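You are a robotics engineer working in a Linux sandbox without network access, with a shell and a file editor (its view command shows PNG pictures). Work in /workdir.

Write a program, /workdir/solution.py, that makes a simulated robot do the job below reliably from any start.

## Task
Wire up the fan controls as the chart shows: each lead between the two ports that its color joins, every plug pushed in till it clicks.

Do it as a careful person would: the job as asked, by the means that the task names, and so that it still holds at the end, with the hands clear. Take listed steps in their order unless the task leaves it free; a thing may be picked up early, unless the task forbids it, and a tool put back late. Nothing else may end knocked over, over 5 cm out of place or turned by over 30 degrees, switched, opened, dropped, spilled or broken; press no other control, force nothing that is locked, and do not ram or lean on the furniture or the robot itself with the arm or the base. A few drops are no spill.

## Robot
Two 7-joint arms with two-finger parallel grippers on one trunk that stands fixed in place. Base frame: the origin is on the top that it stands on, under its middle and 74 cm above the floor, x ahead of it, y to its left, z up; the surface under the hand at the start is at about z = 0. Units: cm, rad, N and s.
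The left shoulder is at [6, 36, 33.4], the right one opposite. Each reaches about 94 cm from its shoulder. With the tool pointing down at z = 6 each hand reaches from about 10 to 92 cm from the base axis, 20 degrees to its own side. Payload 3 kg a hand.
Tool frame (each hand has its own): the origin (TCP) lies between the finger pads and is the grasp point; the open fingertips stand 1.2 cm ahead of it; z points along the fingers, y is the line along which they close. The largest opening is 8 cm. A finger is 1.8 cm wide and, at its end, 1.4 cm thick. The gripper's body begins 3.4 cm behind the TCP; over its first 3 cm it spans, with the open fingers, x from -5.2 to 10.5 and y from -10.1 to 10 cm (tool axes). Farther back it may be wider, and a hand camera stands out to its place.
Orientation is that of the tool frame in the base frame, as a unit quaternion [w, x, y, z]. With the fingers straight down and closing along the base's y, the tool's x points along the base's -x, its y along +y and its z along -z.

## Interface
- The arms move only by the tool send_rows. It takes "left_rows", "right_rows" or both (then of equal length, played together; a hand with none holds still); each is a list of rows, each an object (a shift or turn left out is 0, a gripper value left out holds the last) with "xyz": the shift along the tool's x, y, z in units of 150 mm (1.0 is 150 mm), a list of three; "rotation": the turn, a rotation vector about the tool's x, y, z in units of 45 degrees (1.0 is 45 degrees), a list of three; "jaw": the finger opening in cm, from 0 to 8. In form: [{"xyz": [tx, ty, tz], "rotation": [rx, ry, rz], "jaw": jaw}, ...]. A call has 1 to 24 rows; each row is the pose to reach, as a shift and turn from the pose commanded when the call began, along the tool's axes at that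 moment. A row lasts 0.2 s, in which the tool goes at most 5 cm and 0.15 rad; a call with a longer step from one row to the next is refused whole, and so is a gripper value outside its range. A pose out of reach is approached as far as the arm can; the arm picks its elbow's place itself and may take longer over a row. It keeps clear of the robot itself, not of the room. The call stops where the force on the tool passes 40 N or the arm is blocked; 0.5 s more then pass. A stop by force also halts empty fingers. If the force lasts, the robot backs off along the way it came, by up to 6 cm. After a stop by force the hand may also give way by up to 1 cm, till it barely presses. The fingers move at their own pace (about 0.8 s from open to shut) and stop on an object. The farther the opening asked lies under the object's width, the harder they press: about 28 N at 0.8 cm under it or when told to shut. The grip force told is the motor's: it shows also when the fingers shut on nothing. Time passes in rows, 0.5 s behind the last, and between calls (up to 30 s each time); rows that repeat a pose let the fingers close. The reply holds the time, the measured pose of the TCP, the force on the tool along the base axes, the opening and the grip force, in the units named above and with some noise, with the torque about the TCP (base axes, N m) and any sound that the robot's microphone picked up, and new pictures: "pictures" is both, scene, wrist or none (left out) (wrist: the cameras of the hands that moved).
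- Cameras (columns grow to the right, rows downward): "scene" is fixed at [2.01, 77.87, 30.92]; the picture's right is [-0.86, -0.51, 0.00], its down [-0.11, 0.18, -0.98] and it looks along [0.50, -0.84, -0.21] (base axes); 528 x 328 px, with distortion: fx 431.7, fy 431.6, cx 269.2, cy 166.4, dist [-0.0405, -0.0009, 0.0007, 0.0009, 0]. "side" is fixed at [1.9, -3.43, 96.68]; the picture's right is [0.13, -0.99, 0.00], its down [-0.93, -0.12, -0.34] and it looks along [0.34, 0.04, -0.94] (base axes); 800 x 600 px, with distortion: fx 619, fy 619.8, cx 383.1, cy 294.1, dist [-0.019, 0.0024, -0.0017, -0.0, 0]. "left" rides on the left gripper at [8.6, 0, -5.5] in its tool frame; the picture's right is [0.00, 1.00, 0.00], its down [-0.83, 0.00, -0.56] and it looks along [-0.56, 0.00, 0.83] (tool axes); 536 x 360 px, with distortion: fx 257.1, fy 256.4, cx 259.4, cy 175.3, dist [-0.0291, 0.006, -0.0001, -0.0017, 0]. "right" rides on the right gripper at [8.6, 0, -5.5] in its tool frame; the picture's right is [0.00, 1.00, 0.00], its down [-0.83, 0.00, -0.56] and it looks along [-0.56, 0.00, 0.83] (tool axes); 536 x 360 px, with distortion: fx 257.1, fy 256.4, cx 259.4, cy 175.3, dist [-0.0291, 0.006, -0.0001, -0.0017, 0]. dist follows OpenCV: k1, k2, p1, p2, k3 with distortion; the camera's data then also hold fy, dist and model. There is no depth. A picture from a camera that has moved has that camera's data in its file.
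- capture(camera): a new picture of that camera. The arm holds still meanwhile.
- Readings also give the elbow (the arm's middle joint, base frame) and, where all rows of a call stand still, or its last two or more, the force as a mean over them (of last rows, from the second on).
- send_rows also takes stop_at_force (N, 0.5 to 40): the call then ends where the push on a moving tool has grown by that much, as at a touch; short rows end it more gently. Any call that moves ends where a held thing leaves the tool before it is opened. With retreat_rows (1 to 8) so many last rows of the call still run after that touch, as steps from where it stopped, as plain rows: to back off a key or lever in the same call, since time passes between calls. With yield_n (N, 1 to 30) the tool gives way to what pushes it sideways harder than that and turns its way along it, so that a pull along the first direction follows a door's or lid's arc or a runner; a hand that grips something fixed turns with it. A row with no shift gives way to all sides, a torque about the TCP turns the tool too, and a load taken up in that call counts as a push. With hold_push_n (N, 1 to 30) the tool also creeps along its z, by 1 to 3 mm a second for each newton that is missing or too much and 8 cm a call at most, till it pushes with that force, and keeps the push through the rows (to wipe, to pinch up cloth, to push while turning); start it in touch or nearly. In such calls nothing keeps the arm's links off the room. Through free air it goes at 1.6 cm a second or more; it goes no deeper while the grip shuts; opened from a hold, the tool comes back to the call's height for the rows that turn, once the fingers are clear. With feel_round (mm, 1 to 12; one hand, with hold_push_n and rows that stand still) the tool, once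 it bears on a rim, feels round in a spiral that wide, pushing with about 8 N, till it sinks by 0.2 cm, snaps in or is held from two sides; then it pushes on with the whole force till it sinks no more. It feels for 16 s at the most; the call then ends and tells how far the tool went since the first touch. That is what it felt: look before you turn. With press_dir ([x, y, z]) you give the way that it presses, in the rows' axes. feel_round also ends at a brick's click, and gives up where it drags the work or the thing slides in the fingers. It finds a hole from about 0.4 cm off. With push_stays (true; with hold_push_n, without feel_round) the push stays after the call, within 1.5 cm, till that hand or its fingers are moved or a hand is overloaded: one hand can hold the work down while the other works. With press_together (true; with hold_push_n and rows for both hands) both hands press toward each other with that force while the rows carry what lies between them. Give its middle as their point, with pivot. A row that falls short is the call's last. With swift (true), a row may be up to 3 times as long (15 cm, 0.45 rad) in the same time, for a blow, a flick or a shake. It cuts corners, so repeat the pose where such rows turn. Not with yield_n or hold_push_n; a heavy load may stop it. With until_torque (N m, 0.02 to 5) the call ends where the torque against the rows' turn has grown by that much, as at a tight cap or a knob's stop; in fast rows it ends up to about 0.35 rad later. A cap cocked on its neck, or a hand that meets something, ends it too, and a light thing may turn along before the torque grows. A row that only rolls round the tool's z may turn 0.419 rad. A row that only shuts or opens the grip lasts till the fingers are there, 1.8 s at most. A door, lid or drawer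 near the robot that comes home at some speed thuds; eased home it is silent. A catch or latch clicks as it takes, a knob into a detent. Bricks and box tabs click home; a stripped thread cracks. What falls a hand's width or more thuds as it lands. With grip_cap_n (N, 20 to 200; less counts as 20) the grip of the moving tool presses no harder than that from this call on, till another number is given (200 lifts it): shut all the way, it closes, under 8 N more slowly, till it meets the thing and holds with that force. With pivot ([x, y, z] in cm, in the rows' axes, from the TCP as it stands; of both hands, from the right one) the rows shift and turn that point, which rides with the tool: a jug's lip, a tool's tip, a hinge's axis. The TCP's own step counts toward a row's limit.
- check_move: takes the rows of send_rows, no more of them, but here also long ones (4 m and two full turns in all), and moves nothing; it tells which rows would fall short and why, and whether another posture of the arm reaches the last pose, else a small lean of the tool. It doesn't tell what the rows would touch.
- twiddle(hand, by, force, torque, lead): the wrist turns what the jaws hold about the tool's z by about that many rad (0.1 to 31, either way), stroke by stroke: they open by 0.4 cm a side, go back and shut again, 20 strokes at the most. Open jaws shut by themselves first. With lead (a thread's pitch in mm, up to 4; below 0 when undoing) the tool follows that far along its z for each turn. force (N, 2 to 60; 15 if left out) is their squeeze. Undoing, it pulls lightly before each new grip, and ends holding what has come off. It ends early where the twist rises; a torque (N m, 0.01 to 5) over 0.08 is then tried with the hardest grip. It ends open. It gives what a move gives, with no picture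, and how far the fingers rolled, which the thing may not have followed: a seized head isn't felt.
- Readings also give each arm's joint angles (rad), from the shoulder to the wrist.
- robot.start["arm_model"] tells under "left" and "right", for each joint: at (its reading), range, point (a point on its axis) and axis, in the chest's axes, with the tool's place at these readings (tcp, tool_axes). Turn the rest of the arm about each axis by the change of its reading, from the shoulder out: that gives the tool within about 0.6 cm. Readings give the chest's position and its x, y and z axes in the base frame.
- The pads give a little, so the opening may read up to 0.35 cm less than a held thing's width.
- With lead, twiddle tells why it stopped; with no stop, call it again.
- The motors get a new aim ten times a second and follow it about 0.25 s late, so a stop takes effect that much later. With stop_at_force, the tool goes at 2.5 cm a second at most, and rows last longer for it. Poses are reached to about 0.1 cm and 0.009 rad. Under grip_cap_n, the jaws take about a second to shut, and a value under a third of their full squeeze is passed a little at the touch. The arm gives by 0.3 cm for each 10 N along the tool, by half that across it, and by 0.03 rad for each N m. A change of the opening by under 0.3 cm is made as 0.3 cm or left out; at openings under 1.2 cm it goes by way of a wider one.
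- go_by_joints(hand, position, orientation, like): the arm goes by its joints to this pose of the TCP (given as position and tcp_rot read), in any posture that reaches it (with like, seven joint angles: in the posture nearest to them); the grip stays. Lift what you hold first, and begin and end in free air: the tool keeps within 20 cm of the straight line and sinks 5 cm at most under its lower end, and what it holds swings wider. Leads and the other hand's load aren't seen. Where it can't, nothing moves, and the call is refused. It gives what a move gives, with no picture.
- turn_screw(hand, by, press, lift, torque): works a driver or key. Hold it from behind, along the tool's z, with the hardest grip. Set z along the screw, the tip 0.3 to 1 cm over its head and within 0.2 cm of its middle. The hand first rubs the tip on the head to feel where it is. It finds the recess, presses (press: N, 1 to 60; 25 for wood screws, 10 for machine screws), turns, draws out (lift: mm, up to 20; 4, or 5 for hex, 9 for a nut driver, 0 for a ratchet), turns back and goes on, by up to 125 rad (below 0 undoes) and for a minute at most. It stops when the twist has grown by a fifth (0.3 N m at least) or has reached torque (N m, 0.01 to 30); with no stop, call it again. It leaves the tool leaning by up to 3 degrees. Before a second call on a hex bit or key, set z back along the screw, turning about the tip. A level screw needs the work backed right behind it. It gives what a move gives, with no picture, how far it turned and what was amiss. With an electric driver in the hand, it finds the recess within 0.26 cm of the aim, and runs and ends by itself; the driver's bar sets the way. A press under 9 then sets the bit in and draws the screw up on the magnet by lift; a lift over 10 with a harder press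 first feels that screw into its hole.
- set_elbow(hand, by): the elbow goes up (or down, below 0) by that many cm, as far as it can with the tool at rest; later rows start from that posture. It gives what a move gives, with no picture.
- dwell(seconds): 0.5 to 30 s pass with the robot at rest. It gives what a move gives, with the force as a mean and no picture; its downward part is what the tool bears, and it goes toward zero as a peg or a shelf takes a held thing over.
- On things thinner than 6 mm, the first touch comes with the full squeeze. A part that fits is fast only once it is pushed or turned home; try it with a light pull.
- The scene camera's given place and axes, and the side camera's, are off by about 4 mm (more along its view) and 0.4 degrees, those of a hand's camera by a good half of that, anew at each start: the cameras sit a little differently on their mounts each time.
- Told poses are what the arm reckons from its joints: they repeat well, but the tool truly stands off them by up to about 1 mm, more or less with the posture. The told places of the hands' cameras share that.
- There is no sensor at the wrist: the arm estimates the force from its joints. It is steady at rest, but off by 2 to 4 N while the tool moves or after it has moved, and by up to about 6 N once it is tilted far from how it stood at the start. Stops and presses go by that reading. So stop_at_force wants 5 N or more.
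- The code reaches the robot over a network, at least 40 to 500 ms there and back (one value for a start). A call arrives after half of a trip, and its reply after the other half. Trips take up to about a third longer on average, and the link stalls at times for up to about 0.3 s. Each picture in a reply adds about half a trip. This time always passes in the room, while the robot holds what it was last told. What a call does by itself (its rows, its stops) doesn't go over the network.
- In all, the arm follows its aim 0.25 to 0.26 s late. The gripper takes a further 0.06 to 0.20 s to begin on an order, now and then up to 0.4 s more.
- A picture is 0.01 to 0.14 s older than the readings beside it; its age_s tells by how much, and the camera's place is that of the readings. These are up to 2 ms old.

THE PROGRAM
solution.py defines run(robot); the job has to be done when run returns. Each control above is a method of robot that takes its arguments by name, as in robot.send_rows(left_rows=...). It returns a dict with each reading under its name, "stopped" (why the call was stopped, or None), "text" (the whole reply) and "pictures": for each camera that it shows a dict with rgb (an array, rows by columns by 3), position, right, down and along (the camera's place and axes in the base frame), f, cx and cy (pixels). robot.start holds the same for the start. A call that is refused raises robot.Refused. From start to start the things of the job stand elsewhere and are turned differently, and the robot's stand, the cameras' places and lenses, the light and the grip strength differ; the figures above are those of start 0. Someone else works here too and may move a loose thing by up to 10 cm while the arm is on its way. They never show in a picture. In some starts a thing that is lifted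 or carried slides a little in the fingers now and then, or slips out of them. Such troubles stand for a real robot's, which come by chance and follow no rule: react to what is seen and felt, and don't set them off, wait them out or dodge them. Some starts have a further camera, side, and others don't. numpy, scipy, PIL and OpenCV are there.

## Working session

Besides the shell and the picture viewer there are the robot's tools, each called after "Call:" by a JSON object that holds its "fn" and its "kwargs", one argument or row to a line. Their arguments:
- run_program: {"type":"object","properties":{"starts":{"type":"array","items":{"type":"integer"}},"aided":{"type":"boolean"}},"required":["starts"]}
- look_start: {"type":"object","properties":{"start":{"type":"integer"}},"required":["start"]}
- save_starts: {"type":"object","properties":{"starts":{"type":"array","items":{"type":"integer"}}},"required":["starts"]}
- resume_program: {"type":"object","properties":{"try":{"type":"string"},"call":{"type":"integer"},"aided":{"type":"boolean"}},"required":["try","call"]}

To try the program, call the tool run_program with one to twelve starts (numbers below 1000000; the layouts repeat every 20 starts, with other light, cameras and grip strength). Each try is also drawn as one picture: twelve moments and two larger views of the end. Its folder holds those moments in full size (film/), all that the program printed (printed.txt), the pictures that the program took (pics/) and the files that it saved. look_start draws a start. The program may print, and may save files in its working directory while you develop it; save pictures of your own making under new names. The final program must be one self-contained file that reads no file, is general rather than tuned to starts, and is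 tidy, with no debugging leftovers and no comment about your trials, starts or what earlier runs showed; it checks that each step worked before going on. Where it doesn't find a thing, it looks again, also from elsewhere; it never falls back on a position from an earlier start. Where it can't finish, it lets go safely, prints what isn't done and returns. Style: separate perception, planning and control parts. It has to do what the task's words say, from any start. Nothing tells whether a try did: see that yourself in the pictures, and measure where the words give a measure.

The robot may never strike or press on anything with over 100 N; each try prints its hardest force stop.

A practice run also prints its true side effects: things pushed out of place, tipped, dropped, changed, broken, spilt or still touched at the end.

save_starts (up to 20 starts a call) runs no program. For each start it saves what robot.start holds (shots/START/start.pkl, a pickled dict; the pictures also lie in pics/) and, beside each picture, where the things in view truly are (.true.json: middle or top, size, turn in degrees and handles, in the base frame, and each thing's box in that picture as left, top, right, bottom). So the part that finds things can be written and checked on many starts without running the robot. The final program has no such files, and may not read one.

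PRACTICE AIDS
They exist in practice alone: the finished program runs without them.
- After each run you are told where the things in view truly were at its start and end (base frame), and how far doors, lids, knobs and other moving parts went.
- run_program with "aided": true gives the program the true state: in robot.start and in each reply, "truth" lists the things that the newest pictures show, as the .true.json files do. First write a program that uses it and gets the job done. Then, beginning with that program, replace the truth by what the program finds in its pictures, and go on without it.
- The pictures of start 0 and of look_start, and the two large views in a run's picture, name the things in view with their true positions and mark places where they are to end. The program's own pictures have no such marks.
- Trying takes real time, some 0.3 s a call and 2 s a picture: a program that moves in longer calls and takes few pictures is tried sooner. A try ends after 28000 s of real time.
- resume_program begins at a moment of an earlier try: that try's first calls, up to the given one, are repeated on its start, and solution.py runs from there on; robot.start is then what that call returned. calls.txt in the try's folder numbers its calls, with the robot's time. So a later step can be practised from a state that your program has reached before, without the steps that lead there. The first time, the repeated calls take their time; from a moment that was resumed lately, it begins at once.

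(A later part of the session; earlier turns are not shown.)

```bash
cd /workdir; wc solution.py; cat solution.py | sed -n 1,420p
```

```text
 2105 11987 99363 solution.py
"""Wire up the fan controls as the chart shows.

The hand cameras find the ports, the chart and the plugs. Each plug is taken
from above near its rear end, turned pin down and pushed into a port of its
colour till it clicks. A plug that can't be taken where it lies is first pushed
or dragged clear, and a lead caught in the chart's fold is slid out while the
other hand holds the chart. The work is looked at anew after every move.

Lengths are in cm, angles in rad and forces in N.
"""
from contextlib import contextmanager, suppress
from copy import copy
from dataclasses import dataclass, field, replace
from itertools import product

import cv2
import numpy as np
from scipy import ndimage
from scipy.optimize import least_squares
from scipy.spatial.transform import Rotation

rad = np.radians
X, Y, Z = np.eye(3)

# The parts' sizes.
PLUG_RADIUS = 0.65
PLUG_HALF = 1.3                 # half the length of a plug's body
PIN = 0.9
BOOT = 1.0
CABLE_RADIUS = 0.2
BOX_TOP = 3.2
PORT_TOP = 3.4
BOX_HALF_DEPTH = 3.5
PORT_PITCH = 5.0
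CHART_HALF_WIDTH = 21.0
CHART_LENGTH = 30.4
CHART_DEPTH = 19.3
CHART_SLOPE = rad(59)

# The ports as the chart lists them: the row from left to right, then the lamp.
PORT_NAMES = ("supply OUT", "wall LINE", "wall FAN", "wall LIGHT", "receiver LIGHT IN",
              "receiver FAN IN", "receiver LIGHT OUT", "receiver FAN OUT", "motor POWER",
              "lamp POWER")
# Each box: its first port, its last port and how far it reaches past them.
BOXES = ((0, 0, 3.5), (1, 3, 2.5), (4, 7, 2.5), (8, 8, 3.0), (9, 9, 3.0))
COLOURS = ("red", "black", "blue", "green", "yellow")


# ----------------------------------------------------------------------------
# Geometry
# ----------------------------------------------------------------------------

def unit(vector):
    return np.asarray(vector, float) / np.linalg.norm(vector)


def heading(angle):
    return np.array([np.cos(angle), np.sin(angle), 0.0])


def bearing(vector):
    return np.arctan2(vector[1], vector[0])


def wrap(angle):
    return (angle + np.pi) % (2 * np.pi) - np.pi


def across(axis):
    """Two unit vectors at right angles to the axis and to each other."""
    first = unit(np.cross(axis, Z if abs(axis[2]) < 0.8 else X))
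    return first, np.cross(axis, first)


def grid(*ranges):
    return np.array(list(product(*ranges)), float)


def box_distance(points, low, high):
    """Signed distance from points to a box that lies along their axes."""
    gap = np.maximum(np.subtract(low, points), np.subtract(points, high))
    return np.linalg.norm(np.maximum(gap, 0), axis=-1) + np.minimum(gap.max(axis=-1), 0)


@dataclass
class Plug:
    colour: str
    centre: np.ndarray
    axis: np.ndarray            # from the cable towards the pin
    match: float = 0.0

    @property
    def tip(self):
        return self.centre + (PLUG_HALF + PIN) * self.axis

    @property
    def rear(self):
        return self.centre - PLUG_HALF * self.axis

    @property
    def slant(self):
        """For a plug in the tool's frame, its angle to the fingers."""
        return np.arctan2(-self.axis[0], self.axis[2])


@dataclass
class Chart:
    foot: np.ndarray            # the middle of the board's lower edge
    yaw: float

    @property
    def axes(self):
        """Rows: away from the robot, to the left, up."""
        return np.array([heading(self.yaw), heading(self.yaw + np.pi / 2), Z])

    def face(self, left, up):
        """Points on the board, so far left of its middle and so far up its slope."""
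        left, up = np.broadcast_arrays(left, up)
        local = np.stack([up * np.cos(CHART_SLOPE), left, up * np.sin(CHART_SLOPE)], axis=-1)
        return self.foot + local @ self.axes

    def corners(self):
        sides = (-CHART_HALF_WIDTH, CHART_HALF_WIDTH)
        board = grid(sides, (0, CHART_LENGTH))
        base = self.foot + grid((CHART_DEPTH,), sides, (0,)) @ self.axes
        return np.vstack([self.face(*board.T), base])

    def distance(self, points):
        ahead, left, up = np.moveaxis((points - self.foot) @ self.axes.T, -1, 0)
        front = up * np.cos(CHART_SLOPE) - ahead * np.sin(CHART_SLOPE)
        body = np.maximum.reduce([front, up - CHART_LENGTH * np.sin(CHART_SLOPE), -ahead])
        side = np.abs(left) - CHART_HALF_WIDTH
        return np.where(np.minimum(body, side) > 0, np.hypot(body, side), np.maximum(body, side))


# ----------------------------------------------------------------------------
# Perception
# ----------------------------------------------------------------------------

# Log colour ratios (red to green, blue to yellow) with the table's taken as zero:
# for each colour, the background nearest to it and the colour itself.
NEUTRAL = np.array([-0.08, 0.27])
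HUES = {"red": ((0, 0), (1.0, -0.4)), "green": ((0, 0), (-0.92, 0.07)),
        "yellow": ((0, 0), (0.06, -1.1)), "blue": (NEUTRAL, (-0.55, 1.19))}
PAD_CORNER = np.array([0.75, 3.67, 1.2])    # an open finger pad's inner corner, in the tool's frame


class View:
    """One picture of a hand camera, freed of distortion."""

    def __init__(self, picture, tool_position, tool_axes, opening, table_tint=None):
        self.origin = np.array(picture["position"], float)
        self.axes = np.column_stack([picture["right"], picture["down"], picture["along"]])
        self.focal = picture["f"]
        self.lens = np.array([[picture["f"], 0, picture["cx"]],
                              [0, picture.get("fy", picture["f"]), picture["cy"]], [0, 0, 1]])
        rgb = cv2.undistort(np.asarray(picture["rgb"], np.float32), self.lens,
                            np.array(picture.get("dist", np.zeros(5)), float))
        self.shape = rgb.shape[:2]
        self.soft = cv2.GaussianBlur(np.sqrt(np.maximum(rgb, 0)), (0, 0), 0.7)
        self.value = rgb.max(axis=2) + 4
        logs = np.log(cv2.GaussianBlur(rgb, (0, 0), 0.6) + 4)
        self.tint = np.dstack([logs[..., 0] - logs[..., 1], logs[..., 2] - logs[..., :2].mean(2)])
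        self.tool_position, self.tool_axes = tool_position, tool_axes
        self.clear = self._beside_fingers(opening)
        self.table_tint = self._table_tint() if table_tint is None else table_tint
        self.tint -= self.table_tint
        self._shares = {}

    def remount(self, mount):
        """Correct the told place of the camera by a shift and a turn along its own axes."""
        self.origin = self.origin + self.axes @ mount[:3]
        self.axes = self.axes @ Rotation.from_rotvec(mount[3:]).as_matrix()

    def in_tool_frame(self):
        view = copy(self)
        view.origin = (self.origin - self.tool_position) @ self.tool_axes
        view.axes = self.tool_axes.T @ self.axes
        view._shares = {}
        return view

    def with_fingers(self):
        view = copy(self)
        view.clear = np.ones(self.shape, bool)
        return view

    def _beside_fingers(self, opening):
        fingers = np.zeros(self.shape, bool)
        for side in (-1, 1):
            tip = grid((-1.0, 1.0), side * (opening / 2 + np.array([-0.3, 1.6])), (-0.8, 1.45))
            root = grid((-1.3, 1.3), side * (opening / 2 + np.array([0.2, 3.2])), (-4.2,))
            for part in (tip, np.vstack([tip[::2], root])):
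                fingers |= self.outline(self.tool_position + part @ self.tool_axes.T, 3)
        return ~fingers

    def _table_tint(self):
        tints = self.sample(self.tint, grid(np.arange(31, 50), np.arange(-20, 36), (0,)))
        return np.nanmedian(tints, axis=0)

    def depth(self, points):
        return (points - self.origin) @ self.axes[:, 2]

    def pixels(self, points):
        local = (points - self.origin) @ self.axes @ self.lens.T
        return local[..., :2] / np.maximum(local[..., 2:], 0.05)

    def ray(self, pixel):
        return unit(self.axes @ np.linalg.solve(self.lens, [pixel[0], pixel[1], 1]))

    def at_height(self, pixel, height):
        ray = self.ray(pixel)
        return self.origin + np.multiply.outer((height - self.origin[2]) / min(ray[2], -0.05), ray)

    def outline(self, points, grow=0):
        """The pixels that the points' convex hull covers."""
        mask = np.zeros(self.shape, np.uint8)
        hull = cv2.convexHull(np.clip(self.pixels(points), -2e4, 2e4).round().astype(np.int32))
        cv2.fillConvexPoly(mask, hull, 1)
        return cv2.dilate(mask, np.ones((2 * grow + 1,) * 2, np.uint8)) > 0

    def sample(self, image, points):
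        """The image's values where the points show; NaN where they don't."""
        pixels = self.pixels(points).astype(np.float32).reshape(-1, 2)
        rows = -(-len(pixels) // 1000)
        where = np.resize(pixels, (rows * 1000, 2)).reshape(rows, 1000, 2)
        known = np.where(self.clear.reshape(self.shape + (1,) * (image.ndim - 2)), image, np.nan)
        values = cv2.remap(known.astype(np.float32), where, None, cv2.INTER_LINEAR,
                           borderValue=(np.nan,) * 4)
        values = values.reshape((-1,) + image.shape[2:])[:len(pixels)]
        return values.reshape(points.shape[:-1] + image.shape[2:])

    def hide(self, points, grow=2):
        self.clear = self.clear & ~self.outline(points, grow)

    def share(self, colour):
        """For each pixel, how much of it has that colour, from 0 to 1."""
        if colour not in self._shares:
            self._shares[colour] = self._black() if colour == "black" else self._hue(colour)
        return self._shares[colour]

    def _hue(self, colour):
        ground, hue = np.array(HUES[colour], np.float32)
        offset, way = self.tint - ground, unit(hue - ground)
        along, aside = offset @ way, np.abs(offset @ [-way[1], way[0]])
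        amount = np.clip((along / np.linalg.norm(hue - ground) - 0.16) / 0.44, 0, 1)
        return (amount * np.clip((0.12 + 0.75 * along - aside) / 0.15, 0, 1)).astype(np.float32)

    def _black(self):
        size = int(2.8 * self.focal / max(self.origin[2] - 2, 8)) | 1
        kernel = cv2.getStructuringElement(cv2.MORPH_ELLIPSE, (size, size))
        ground = cv2.morphologyEx(cv2.GaussianBlur(self.value, (0, 0), 1), cv2.MORPH_CLOSE, kernel)
        return self.darkness(ground)

    def darkness(self, ground):
        grey = np.clip((0.55 - np.linalg.norm(self.tint - NEUTRAL, axis=2)) / 0.2, 0, 1)
        return (np.clip((0.85 - self.value / ground) / 0.4, 0, 1) * grey).astype(np.float32)


def mean_known(values, axis=0, fill=0.0):
    known = np.isfinite(values)
    count = known.sum(axis=axis)
    return np.where(count > 0, np.where(known, values, 0).sum(axis=axis) / np.maximum(count, 1), fill)


def ring_score(view, points):
    """How well a gold ring round a dark hole shows at each of the points."""
    def circle(image, radius):
        offsets = np.array([radius * heading(a) for a in np.arange(12) * np.pi / 6])
        return view.sample(image, points[..., None, :] + offsets)

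    gold = np.clip(-view.tint[..., 1], -0.25, 0.6)
    light = np.log(view.value)
    ring = np.sort(circle(gold, 0.58) - circle(gold, 1.12), axis=-1)[..., :9].mean(axis=-1)
    hole = np.median(circle(light, 0.58), axis=-1) - circle(light, 0.12).mean(axis=-1)
    return np.clip(ring / 0.6, 0, 1) * np.clip(0.3 + hole, 0, 1.3)


def find_ring(views, near, reach=1.0):
    """The middle of the port's ring near that point, and how well it shows."""
    for step in (reach / 5, reach / 20):
        offsets = np.arange(-5, 6) * step
        points = near + grid(offsets, offsets, (0,))
        scores = mean_known(np.array([ring_score(view, points) for view in views]))
        weights = np.maximum(scores - 0.85 * scores.max(), 0) + 1e-9
        near = weights @ points / weights.sum()
    return near, scores.max()


def find_hole(view, near):
    """The middle of a port's hole, seen between the fingers from close by; None if it is hidden."""
    view = view.with_fingers()
    ring, score = find_ring([view], near, 0.6)
    offsets = grid(*[np.arange(-0.5, 0.51, 0.04)] * 2, (0,))
    offsets = offsets[np.linalg.norm(offsets, axis=1) < 0.5]
    for _ in range(2):
        light = view.sample(view.value, ring + offsets)
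        hole, rim = np.percentile(light, (10, 75))
        dark = np.clip((rim - light) / (rim - hole + 1e-6) - 0.3, 0, 0.5) + 1e-9
        ring = ring + dark @ offsets / dark.sum()
    return ring if score > 0.4 and np.linalg.norm(ring - near) < 0.6 else None


def shows_empty(views, colour, port):
    """Whether the port's ring and hole show, and no plug of that colour over them."""
    points = port + np.outer((1.3, 2.0, 2.6), Z)
    return (all(mean_known(view.sample(view.share(colour), points)) < 0.35 for view in views)
            and any(find_ring([view], port, 0.4)[1] > 0.55 for view in views))


def find_ports(views):
    """The ten ports in the chart's order, or None."""
    step = 0.25
    xs, ys = np.arange(14, 52, step), np.arange(-44, 44, step)
    points = np.dstack([*np.meshgrid(xs, ys, indexing="ij"), np.full((len(xs), len(ys)), PORT_TOP)])
    scores = np.nan_to_num([ring_score(view, points) for view in views]).max(axis=0)
    peaks = (scores == ndimage.maximum_filter(scores, 9)) & (scores > 0.3)
    rings = points[peaks][np.argsort(-scores[peaks])[:24]]
    if len(rings) < 7:
        return None

    def near_line(first, second):
        return np.abs(np.cross(rings - first, unit(second - first))[:, 2]) < 0.7

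    in_row = max((near_line(a, b) for a, b in product(rings, rings) if a[1] > b[1] + 10),
                 key=np.sum, default=None)
    if in_row is None or in_row.all() or in_row.sum() < 6:
        return None
    slope, offset = np.polyfit(rings[in_row, 1], rings[in_row, 0], 1)
    ys = ys[::-1]
    line = np.column_stack([offset + slope * ys, ys, np.full(len(ys), PORT_TOP)])
    rows = np.round((line[:, 0] - xs[0]) / step).astype(int).clip(0, len(xs) - 1)
    along = ndimage.maximum_filter(scores, (5, 1))[rows, np.arange(len(ys))[::-1]]
    places = arrange_row(ndimage.gaussian_filter1d(along, 1), step)
    ports = np.vstack([line[places], rings[~in_row][0]])
    found = [find_ring(views, port) for port in ports]
    for first, last, _ in BOXES:
        shifts = [found[i][0] - ports[i] for i in range(first, last + 1) if found[i][1] > 0.2]
        if 2 * len(shifts) <= last - first:
            return None
        ports[first:last + 1] += np.median(shifts, axis=0)
    return ports


def arrange_row(scores, step):
    """The places along the row that suit the boxes' pattern of ports best."""
    best = {place: (score, [place]) for place, score in enumerate(scores)}
    for port in range(1, 9):
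        new_box = any(port == first for first, _, _ in BOXES)
        gaps = range(int(6 / step), int(14 / step)) if new_box else [round(PORT_PITCH / step)]
        reached = {}
        for (place, (total, path)), gap in product(best.items(), gaps):
            there = place + gap
            if there < len(scores) and total + scores[there] > reached.get(there, (-1,))[0]:
                reached[there] = (total + scores[there], path + [there])
        best = reached
    return max(best.values())[1]


def pad_corners(views):
    """Where the tips of the open finger pads show: they alone are dark in every picture."""
    light = np.max([view.value / np.median(view.value) for view in views], axis=0)
    corners = []
    for side in (-1, 1):
        left, top = (views[0].in_tool_frame().pixels(PAD_CORNER * (1, side, 1))
                     + (20 * side - 40, -30)).astype(int)
        patch = cv2.resize(light[top:top + 75, left:left + 80], None, fx=4, fy=4)
        labels, _ = ndimage.label(patch < np.percentile(patch, (8, 75)).mean())
        rows, columns = np.nonzero(labels == np.bincount(labels[labels > 0]).argmax())
        inner = columns.min() if side > 0 else columns.max() + 1
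        corners.append((left + inner / 4 - 0.5, top + rows.min() / 4 - 0.5))
    return np.array(corners)


def calibrate(views, ports):
    """How the camera truly sits on its mount, and the ports.

    The pictures show the ports' rings from several sides, and the open fingers.
    """
    own, corners = views[0].in_tool_frame(), pad_corners(views)
    sights = []
    for view, (index, port) in product(views, enumerate(ports)):
        ring, score = find_ring([view], port, 1.2)
        if score > 0.45:
            sights.append((view, index, view.pixels(ring)))
    box_of = [box for box, (first, last, _) in enumerate(BOXES) for _ in range(first, last + 1)]

    def shifted(values):
        return ports + np.pad(values[6:].reshape(-1, 2), ((0, 0), (0, 1)))

    def misfit(values):
        turn, places = Rotation.from_rotvec(values[3:6]).as_matrix(), shifted(values)
        errors = [values[:3] / 0.2, values[3:6] / rad(0.3), values[6:]]
        errors += [(places - ports)[i + 1, :2] / 0.1 - (places - ports)[i, :2] / 0.1
                   for i in range(len(ports) - 1) if box_of[i] == box_of[i + 1]]
        marks = [(view, places[index], pixel, 0.07) for view, index, pixel in sights]
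        marks += [(own, PAD_CORNER * (1, side, 1), pixel, 0.02) for side, pixel in zip((-1, 1), corners)]
        for view, point, pixel, slack in marks:
            local = ((point - view.origin) @ view.axes - values[:3]) @ turn @ view.lens.T
            errors.append((local[:2] / local[2] - pixel) / np.hypot(0.4, slack * view.focal / local[2]))
        return np.concatenate(errors)

    values = least_squares(misfit, np.zeros(6 + 2 * len(ports)), loss="soft_l1", x_scale="jac").x
    return values[:6], shifted(values)


def find_chart(views, near=None):
    """Where the chart stands, from the outline of its pale board; None if it doesn't show."""
    edge, rise = np.linspace(-20, 20, 17), np.linspace(1, 15, 8)
    inside = np.vstack([grid(edge, (0.35,)), grid((-20.65, 20.65), rise), grid(edge[::2], (3.5, 22))])
    sides = grid((-21.35, 21.35), rise)
    before = grid((-0.35, -1.2), edge, (-0.25,))
    pales = [np.clip(1.6 - np.linalg.norm(view.tint - NEUTRAL * 0.9, axis=2) / 0.15, 0, 1)
             for view in views]
    origin = Chart(np.zeros(3), 0.0)
    marks = np.vstack([origin.face(*inside.T), origin.face(*sides.T), before])
    signs = np.where(np.arange(len(marks)) < len(inside), 1, -1)

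    def best_of(guesses, blur):
        turns = Rotation.from_rotvec(np.outer(guesses[:, 2], Z)).as_matrix()
        points = marks @ turns.transpose(0, 2, 1) + (guesses * [1, 1, 0] + 0.25 * Z)[:, None]
```

```bash
cd /workdir; sed -n 420,800p solution.py
```

```text
        points = marks @ turns.transpose(0, 2, 1) + (guesses * [1, 1, 0] + 0.25 * Z)[:, None]
        seen = mean_known(np.array([view.sample(cv2.GaussianBlur(pale, (0, 0), blur), points)
                                    for view, pale in zip(views, pales)]), fill=0.5)
        scores = ((2 * seen - 1) * signs).mean(axis=1)
        return guesses[scores.argmax()], scores.max()

    if near is None:
        guess, _ = best_of(grid(np.arange(41, 60, 1.2), np.arange(-20, 28, 1.5),
                                rad(np.arange(-18, 19, 3))), 4)
    else:
        guess = np.array([*near.foot[:2], near.yaw])
    for scale, blur in ((1, 2), (1, 2), (1, 2), (0.35, 1), (0.12, 1)):
        steps = np.arange(-3, 4) * scale
        guess, score = best_of(guess + grid(0.5 * steps, 0.7 * steps, rad(steps)), blur)
    return Chart(np.array([guess[0], guess[1], 0.25]), guess[2]) if score > 0.45 else None


def read_chart(view, chart):
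    """The colour of the line that ends at each port, or None.

    A scan across the board that cuts nine lines gives the row's ports from left to
    right. The line that has only one end in the row leads to the lamp.
    """
    step = 0.1
    lefts = np.arange(CHART_HALF_WIDTH - 0.5, 0.5 - CHART_HALF_WIDTH, -step)
    readings = []
    for up in np.arange(5, CHART_LENGTH - 5, 0.25):
        points = chart.face(lefts[:, None], up + np.linspace(-0.7, 0.7, 5))
        shares = np.array([view.sample(view.share(colour), points).min(axis=1) for colour in COLOURS])
        if np.isnan(shares).any():
            continue
        runs = ndimage.find_objects(ndimage.label(shares.max(axis=0) > 0.5)[0])
        row = [COLOURS[shares[:, run].sum(axis=1).argmax()] for run, in runs
               if (run.stop - run.start) * step > 0.35]
        single = [colour for colour in COLOURS if row.count(colour) == 1]
        if len(row) == 9 and len(single) == 1 and max(map(row.count, COLOURS)) == 2:
            readings.append(tuple(row + single))
    return max(readings, key=readings.count) if len(readings) >= 3 else None


RIM = np.array([(np.cos(a), np.sin(a)) for a in np.arange(16) * np.pi / 8])
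# A plug's parts, each as two rims (place along the axis, radius): body, boot, cable.
PLUG_PARTS = (((PLUG_HALF, PLUG_RADIUS), (-PLUG_HALF, PLUG_RADIUS)),
              ((-PLUG_HALF, 0.38), (-PLUG_HALF - BOOT, 0.27)),
              ((-PLUG_HALF, CABLE_RADIUS), (-PLUG_HALF - BOOT - 2, CABLE_RADIUS)))


def silhouette(view, centre, axis, pixels, parts=PLUG_PARTS):
    """How far, in pixels, each of these pixels lies outside a plug's outline."""
    rim = RIM @ across(axis)
    outside = np.full(len(pixels), np.inf)
    for part in parts:
        points = np.vstack([centre + along * axis + radius * rim for along, radius in part])
        corners = view.pixels(points)
        hull = corners[cv2.convexHull(corners.astype(np.float32), returnPoints=False)[:, 0]]
        edges = np.roll(hull, -1, axis=0) - hull
        normals = edges[:, ::-1] * [1, -1] / (np.linalg.norm(edges, axis=1)[:, None] + 1e-9)
        outside = np.minimum(outside, (pixels @ normals.T - (hull * normals).sum(axis=1)).max(axis=1))
    return outside


def fit_plug(views, guess, trust=(0.02, 0.02, 0.3, 0.05, 0.6), rounds=(0.3, 0.0)):
    """The plug near the guess whose outline suits the pictures best.

    trust weighs a shift along x, y and z and the two turns against the pictures.
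    """
    plug = guess
    for blur in rounds:
        patches = [patch for view in views if (patch := plug_patch(view, plug, blur))]
        if not patches:
            return Plug(guess.colour, guess.centre, guess.axis)
        tilts = np.array(across(guess.axis))

        def pose(change):
            return guess.centre + change[:3], unit(guess.axis + change[3:] @ tilts)

        def covers(change):
            return np.concatenate([np.clip(0.5 - silhouette(view, *pose(change), pixels) / soft, 0, 1)
                                   for view, pixels, _, soft, _ in patches])

        seen = np.concatenate([patch[2] for patch in patches])
        weight = np.concatenate([np.full(len(patch[2]), patch[4]) for patch in patches])
        start = np.concatenate([plug.centre - guess.centre, tilts @ plug.axis / (plug.axis @ guess.axis)])
        change = least_squares(
            lambda change: np.concatenate([weight * (covers(change - 1) - seen), trust * (change - 1)]),
            start + 1, diff_step=5e-3, max_nfev=10, xtol=2e-3, ftol=1e-3).x - 1
        cover = covers(change)
        plug = Plug(guess.colour, *pose(change))
        plug.match = weight**2 @ np.minimum(cover, seen) / (weight**2 @ np.maximum(cover, seen) + 0.05)
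    return plug


def plug_patch(view, plug, blur):
    """The pixels round a plug: view, places, colour shares, edge width and weight."""
    if view.depth(plug.centre) < 4:
        return None
    scale = view.focal / view.depth(plug.centre)
    reach = PLUG_HALF + BOOT + 0.3 + blur
    rim = RIM @ across(plug.axis) * (PLUG_RADIUS + 0.4 + blur)
    near = view.outline(plug.centre + np.vstack([rim + reach * plug.axis, rim - reach * plug.axis]))
    stride = max(1, round(scale / 12))
    rows, columns = np.nonzero((near & view.clear)[::stride, ::stride])
    rows, columns = rows * stride, columns * stride
    if len(rows) * stride**2 < 2 * scale**2:
        return None
    share = view.share(plug.colour)
    if blur:
        share = cv2.GaussianBlur(share, (0, 0), 0.6 * blur * scale)
    return (view, np.column_stack([columns, rows]).astype(float), share[rows, columns],
            2.0 + 1.8 * blur * scale, stride / scale)


def thick_blobs(view, colour):
    """The patches of that colour that are as thick as a plug: middle and long way, in pixels."""
    thickness = cv2.distanceTransform((view.share(colour) > 0.5).astype(np.uint8), cv2.DIST_L2, 5)
    scale = view.focal / view.origin[2]
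    labels, _ = ndimage.label((thickness > 0.43 * scale) & view.clear, np.ones((3, 3)))
    for label, box in enumerate(ndimage.find_objects(labels), 1):
        pixels = (np.argwhere(labels[box] == label) + [box[0].start, box[1].start])[:, ::-1]
        if 0.15 * scale**2 < len(pixels) < 5 * scale**2:
            middle = pixels.mean(axis=0)
            yield middle, np.linalg.svd(pixels - middle, full_matrices=False)[2][0]


def find_plugs(views, colour, filled=()):
    """The plugs of that colour, the clearest first, but for those in the filled ports."""
    def is_loose(plug):
        return all(np.linalg.norm((plug.centre - port)[:2]) > 2.4 for port in filled)

    heights = np.arange(PLUG_RADIUS, 14, 0.25)
    blurred = [cv2.GaussianBlur(view.share(colour), (0, 0), 0.3 * view.focal / view.origin[2])
               for view in views]
    guesses = []
    for view in views:
        for middle, way in thick_blobs(view, colour):
            line = view.at_height(middle, heights)
            support = np.array([other.sample(share, line) for other, share in zip(views, blurred)])
            scores = (np.nan_to_num(support, nan=0.6) - 0.6).sum(axis=0) - 0.015 * heights
            best = scores.argmax()
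            axis = unit(view.at_height(middle + way, heights[best]) - line[best])
            guesses.append((scores[best], Plug(colour, line[best], axis)))
    guesses = [(score, guess) for score, guess in guesses if score > 0.1 and is_loose(guess)]
    plugs, tried = [], []
    for score, guess in sorted(guesses, key=lambda entry: -entry[0])[:10]:
        if any(np.linalg.norm(guess.centre - point) < 1.3 for point in tried):
            continue
        axes = [guess.axis, -guess.axis] + [-Z] * int(guess.centre[2] > 1.6)
        plug = max((fit_plug(views, Plug(colour, guess.centre, axis)) for axis in axes),
                   key=lambda plug: plug.match)
        new = all(np.linalg.norm(plug.centre - point) > 1.1 for point in tried)
        if plug.match > 0.58 and new and is_loose(plug):
            plugs.append(plug)
            tried.append(plug.centre)
    return sorted(plugs, key=lambda plug: -plug.match)


def settled(plug):
    """The plug resting on the table, flat or on its pin, if the pictures allow that."""
    dips = rad(np.arange(0, 41))
    heights = PLUG_RADIUS * np.cos(dips) + PLUG_HALF * np.sin(dips)
    misfits = (((dips - np.arcsin(-plug.axis[2])) / rad(5))**2
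               + (np.maximum(plug.centre[2] - heights, -0.15) / 0.15)**2 - 1.5 * (dips == 0))
    best = misfits.argmin()
    if misfits[best] > 4 and plug.centre[2] > heights[best]:
        return plug
    axis = np.cos(dips[best]) * unit(plug.axis * (1, 1, 0)) - np.sin(dips[best]) * Z
    return Plug(plug.colour, np.append(plug.centre[:2], heights[best]), axis, plug.match)


def refit(views, plug):
    """The plug as these views show it, beginning with the first; flat on the table, if in doubt."""
    def flat(plug):
        below = views[0].at_height(views[0].pixels(plug.centre), PLUG_RADIUS)
        return Plug(plug.colour, below, unit(plug.axis * (1, 1, 0) + 1e-6 * X))

    raised = abs(plug.axis[2]) > 0.1 or abs(plug.centre[2] - PLUG_RADIUS) > 0.25
    free = max((fit_plug(views, guess) for guess in [plug] + [flat(plug)] * int(raised)),
               key=lambda fit: fit.match)
    lying = fit_plug(views, flat(free), trust=(0.02, 0.02, 30, 0.05, 30))
    return lying if lying.match > free.match - 0.025 else settled(free)


def find_held(views, guess):
    """The plug between the fingers, in the tool's frame, from the edges of its two rims.

    The views differ in their background, so only the plug's edges show in all of them.
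    """
    views = [view.in_tool_frame().with_fingers() for view in views]
    front, flank = np.linspace(-65, 65, 13), np.linspace(70, 140, 8)
    angles = rad(np.concatenate([front, -flank, np.linspace(-55, 55, 9), flank]))[:, None]
    in_front = np.arange(len(angles))[:, None] < len(front)
    along, radius = np.where(in_front, 1.25, -PLUG_HALF), np.where(in_front, 0.55, 0.62)
    weights = np.where(in_front, 0.4 / len(front), 0.6 / (len(angles) - len(front)))[:, 0]
    ways = np.array([guess.axis, Y, np.cross(Y, guess.axis)])

    def best_of(changes):
        slants = guess.slant + changes[:, 3]
        axes = np.column_stack([-np.sin(slants), 0 * slants, np.cos(slants)])
        centres = guess.centre + changes[:, :3] @ ways + 0.5 * (axes - guess.axis)
        outward = np.cos(angles) * np.cross(axes, Y)[:, None] + np.sin(angles) * Y
        rims = centres[:, None] + along * axes[:, None] + radius * outward
        steps = np.nan_to_num([np.linalg.norm(view.sample(view.soft, rims + 0.045 * outward)
                                              - view.sample(view.soft, rims - 0.045 * outward), axis=-1)
                               for view in views])
        matches = (steps / (steps + 1)).prod(axis=0) ** (1 / len(views)) @ weights
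        beyond = (rims + 0.15 * outward)[:, 3:len(front) - 3]
        spill = np.min([view.sample(view.share(guess.colour), beyond) for view in views], axis=0)
        doubts = (0.02 * np.linalg.norm(changes / (0.3, 0.1, 0.15, rad(6)), axis=1)
                  + 0.15 * mean_known(spill, axis=1) + (slants < rad(60)))
        best = (matches - doubts).argmax()
        return changes[best], Plug(guess.colour, centres[best], axes[best], matches[best])

    change, _ = best_of(grid((-0.4, 0, 0.4), (-0.04, 0.04), np.arange(-0.8, 0.81, 0.04),
                             rad(np.arange(-20, 41, 1.2))))
    fine = np.arange(-3, 4)
    return best_of(change + grid(0.1 * fine, 0.025 * fine, 0.02 * fine, rad(0.5 * fine)))[1]


def uncovered_length(views, plug, mate):
    """How far a lead shows from this plug before another one lies across it."""
    step, corner = 0.1, np.minimum(plug.centre, mate.centre)[:2] - 10
    far = np.maximum(plug.centre, mate.centre)[:2] + 10
    xs, ys = (np.arange(low, high, step) for low, high in zip(corner, far))
    points = np.dstack([*np.meshgrid(xs, ys, indexing="ij"), np.full((len(xs), len(ys)), 0.35)])
    dark = 0.5 * (plug.colour == "blue")        # a thin blue lead can look black
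    shares = np.array([view.sample(np.maximum(view.share(plug.colour), dark * view.share("black")), points)
                       for view in views])
    ranges = np.array([np.linalg.norm(points - view.origin, axis=-1) for view in views])
    weights = np.isfinite(shares) * np.exp(-ranges / 1.5) + 1e-40
    labels, _ = ndimage.label(np.average(np.nan_to_num(shares), 0, weights) > 0.2, np.ones((3, 3)))
    piece = labels == labels[tuple(((plug.centre[:2] - corner) / step).astype(int))]
    return np.linalg.norm(points[piece] - plug.centre, axis=-1).max()


def trace_lead(views, colour, starts, way):
    """Where a lead on the table first crosses the lines that run that way from the starts."""
    distances = np.arange(0.5, 9, 0.1)
    lines = starts[:, None] + CABLE_RADIUS * Z + np.outer(distances, way)
    shares = mean_known(np.array([view.sample(view.share(colour), lines) for view in views]))
    crossings = np.where(shares > 0.35, shares - 0.1 * distances, -np.inf).argmax(axis=1)
    return lines[np.arange(len(lines)), crossings][shares.max(axis=1) > 0.35]


def cable_cover(views, points, colours=COLOURS):
    """For each point, how surely a lead of one of these colours lies there."""
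    covers = []
    for colour in colours:
        shares = np.array([view.sample(view.share(colour), points) for view in views])
        least = np.nan_to_num(shares, nan=1.0).min(axis=0)
        covers.append(np.where(np.isfinite(shares).any(axis=0), least, 0))
    return np.max(covers, axis=0)


# ----------------------------------------------------------------------------
# Planning
#
# A pose is (x, y, z, yaw, lean). At yaw 0 and lean 0 the fingers point down and the
# camera is on the robot's side; lean tips the fingers towards the camera's side.
# ----------------------------------------------------------------------------

CAMERA = np.array([8.6, 0, -5.5])
LOOK_DOWN = rad(34)             # the lean at which the camera looks straight down
GRIP_ANGLE = rad(72)            # between the fingers and a held plug
GRIP_REAR = np.array([0.88, 0, 0.62])   # a held plug's rear end, in the tool's frame
GRIP_OPENING = 2.1
CLEAR_HEIGHT = 22.0             # from here up no finished lead can catch on the hand
TRAVEL_HEIGHT = 26.0
TETHER = 27.0                   # how far apart the two plugs of a lead may be carried
SPAN = 24.5                     # how far from a port the free plug of its lead is laid
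HANG_HEIGHT = 43.0              # held this high, a lead hangs clear of the fittings
TOUCH_HEIGHT = 34.0             # held this high, it stands on its lower plug
HANG_BACK = 6.0                 # how far behind the fingers it hangs
WALLS = (72.5, -53.5)           # the table's far edge and its right edge
SIDES = {"left": 1, "right": -1}


def attitude(pose):
    """The tool's axes as columns, for one pose or many."""
    yaw, lean = pose[..., 3], pose[..., 4]
    cy, sy, cl, sl = np.cos(yaw), np.sin(yaw), np.cos(lean), np.sin(lean)
    rows = [[-cy * cl, -sy, -cy * sl], [-sy * cl, cy, -sy * sl], [sl, 0 * sl, -cl]]
    return np.moveaxis(np.array(rows), (0, 1), (-2, -1))


def pose_with(tool_point, place, yaw, lean):
    """The pose that brings a point of the tool to that place."""
    pose = np.array([0, 0, 0, yaw, lean], float)
    pose[:3] = place - attitude(pose) @ tool_point
    return pose


def shifted(pose, shift, yaw=0.0, lean=0.0):
    return pose + np.append(shift, (yaw, lean))


def by_cost(options):
    """The options, each a tuple that begins with its cost, the cheapest first."""
    return sorted(options, key=lambda option: option[0])


def fill_in(poses, step=3.0, turn=0.11):
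    """The poses with as many between them as keep the steps that short."""
    path = [np.asarray(poses[0], float)]
    for goal in poses[1:]:
        change = goal - path[-1]
        count = int(max(np.linalg.norm(change[:3]) / step, np.linalg.norm(change[3:]) / turn)) + 1
        path += list(path[-1] + np.outer(np.arange(1, count + 1) / count, change))


def yaw_for(side, yaw):
    """The same yaw within the turn that this arm's wrist can make."""
    middle = -side * rad(38)
    return middle + wrap(yaw - middle)


def nominal_hold():
    """A plug as the fingers are meant to hold it, in the tool's frame."""
    axis = np.array([-np.sin(GRIP_ANGLE), 0, np.cos(GRIP_ANGLE)])
    return Plug("", GRIP_REAR + PLUG_HALF * axis, axis)


def grip_pose(side, plug):
    dip = np.clip(np.arcsin(-plug.axis[2]), 0, None)
    return pose_with(GRIP_REAR, plug.rear, yaw_for(side, bearing(plug.axis)),
                     dip + GRIP_ANGLE - np.pi / 2)


def tips_down(place, yaw, lean):
    """The pose in which the fingertips all but touch the table at that place."""
    height = 0.9 * abs(np.sin(lean)) + 0.08
    return pose_with(np.array([0, 0, 1.2]), np.append(place[:2], height), yaw, lean)


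def seat_pose(hold, port, yaw, tilt=0.0):
    """The pose in which the held plug is home in the port."""
    return pose_with(hold.tip, port - PIN * Z, yaw, hold.slant - tilt)


class Chain:
    """An arm's kinematics. Like the robot, it follows a path with the least joint motion."""

    def __init__(self, start, hand):
        model, chest = start["arm_model"][hand], np.array(start["chest axes"]).T
        self.side = SIDES[hand]
        self.home, self.limits = np.array(model["at"]), np.array(model["range"])
        self.points = np.array(model["point"]) @ chest.T + start["chest position"]
        self.axes = np.array([unit(chest @ axis) for axis in model["axis"]])
        self.tcp = chest @ model["tcp"] + start["chest position"]
        self.tool = chest @ np.array(model["tool_axes"]).T
        self.crosses = np.array([np.cross(np.eye(3), axis) for axis in self.axes])
        self.rest = self.solve(np.array([0, -1.1, 0, 2.5, 0, 1.8, 0]), park_pose(self.side))

    def forward(self, joints):
        """The tool's place and axes, and each joint's point and axis."""
        angles = (joints - self.home)[:, None, None]
        turns = (np.eye(3) + np.sin(angles) * self.crosses
                 + (1 - np.cos(angles)) * self.crosses @ self.crosses)
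        turn, shift, points, axes = np.eye(3), np.zeros(3), np.empty((7, 3)), np.empty((7, 3))
        for i in range(7):
            points[i], axes[i] = turn @ self.points[i] + shift, turn @ self.axes[i]
            turn = turn @ turns[i]
            shift = points[i] - turn @ self.points[i]
        return turn @ self.tcp + shift, turn @ self.tool, points, axes

    def slack(self, joints):
        return np.minimum(joints - self.limits[:, 0], self.limits[:, 1] - joints).min()

    def solve(self, joints, pose, margin=0.07):
        """The joints nearest to these that reach the pose so far within their limits, or None."""
        goal = attitude(pose)
        if not rad(-135) < -self.side * pose[3] < rad(212):
            return None
        for _ in range(8):
            tcp, tool, points, axes = self.forward(joints)
            twist = goal @ tool.T
            twist = (twist - twist.T)[(2, 0, 1), (1, 2, 0)] / 2
            error = np.concatenate([(pose[:3] - tcp) / 100, twist])
            if np.abs(error).max() < 4e-3:
                return joints if self.slack(joints) > margin and joints[3] > 0.7 else None
            jacobian = np.vstack([np.cross(axes, tcp - points).T / 100, axes.T])
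```

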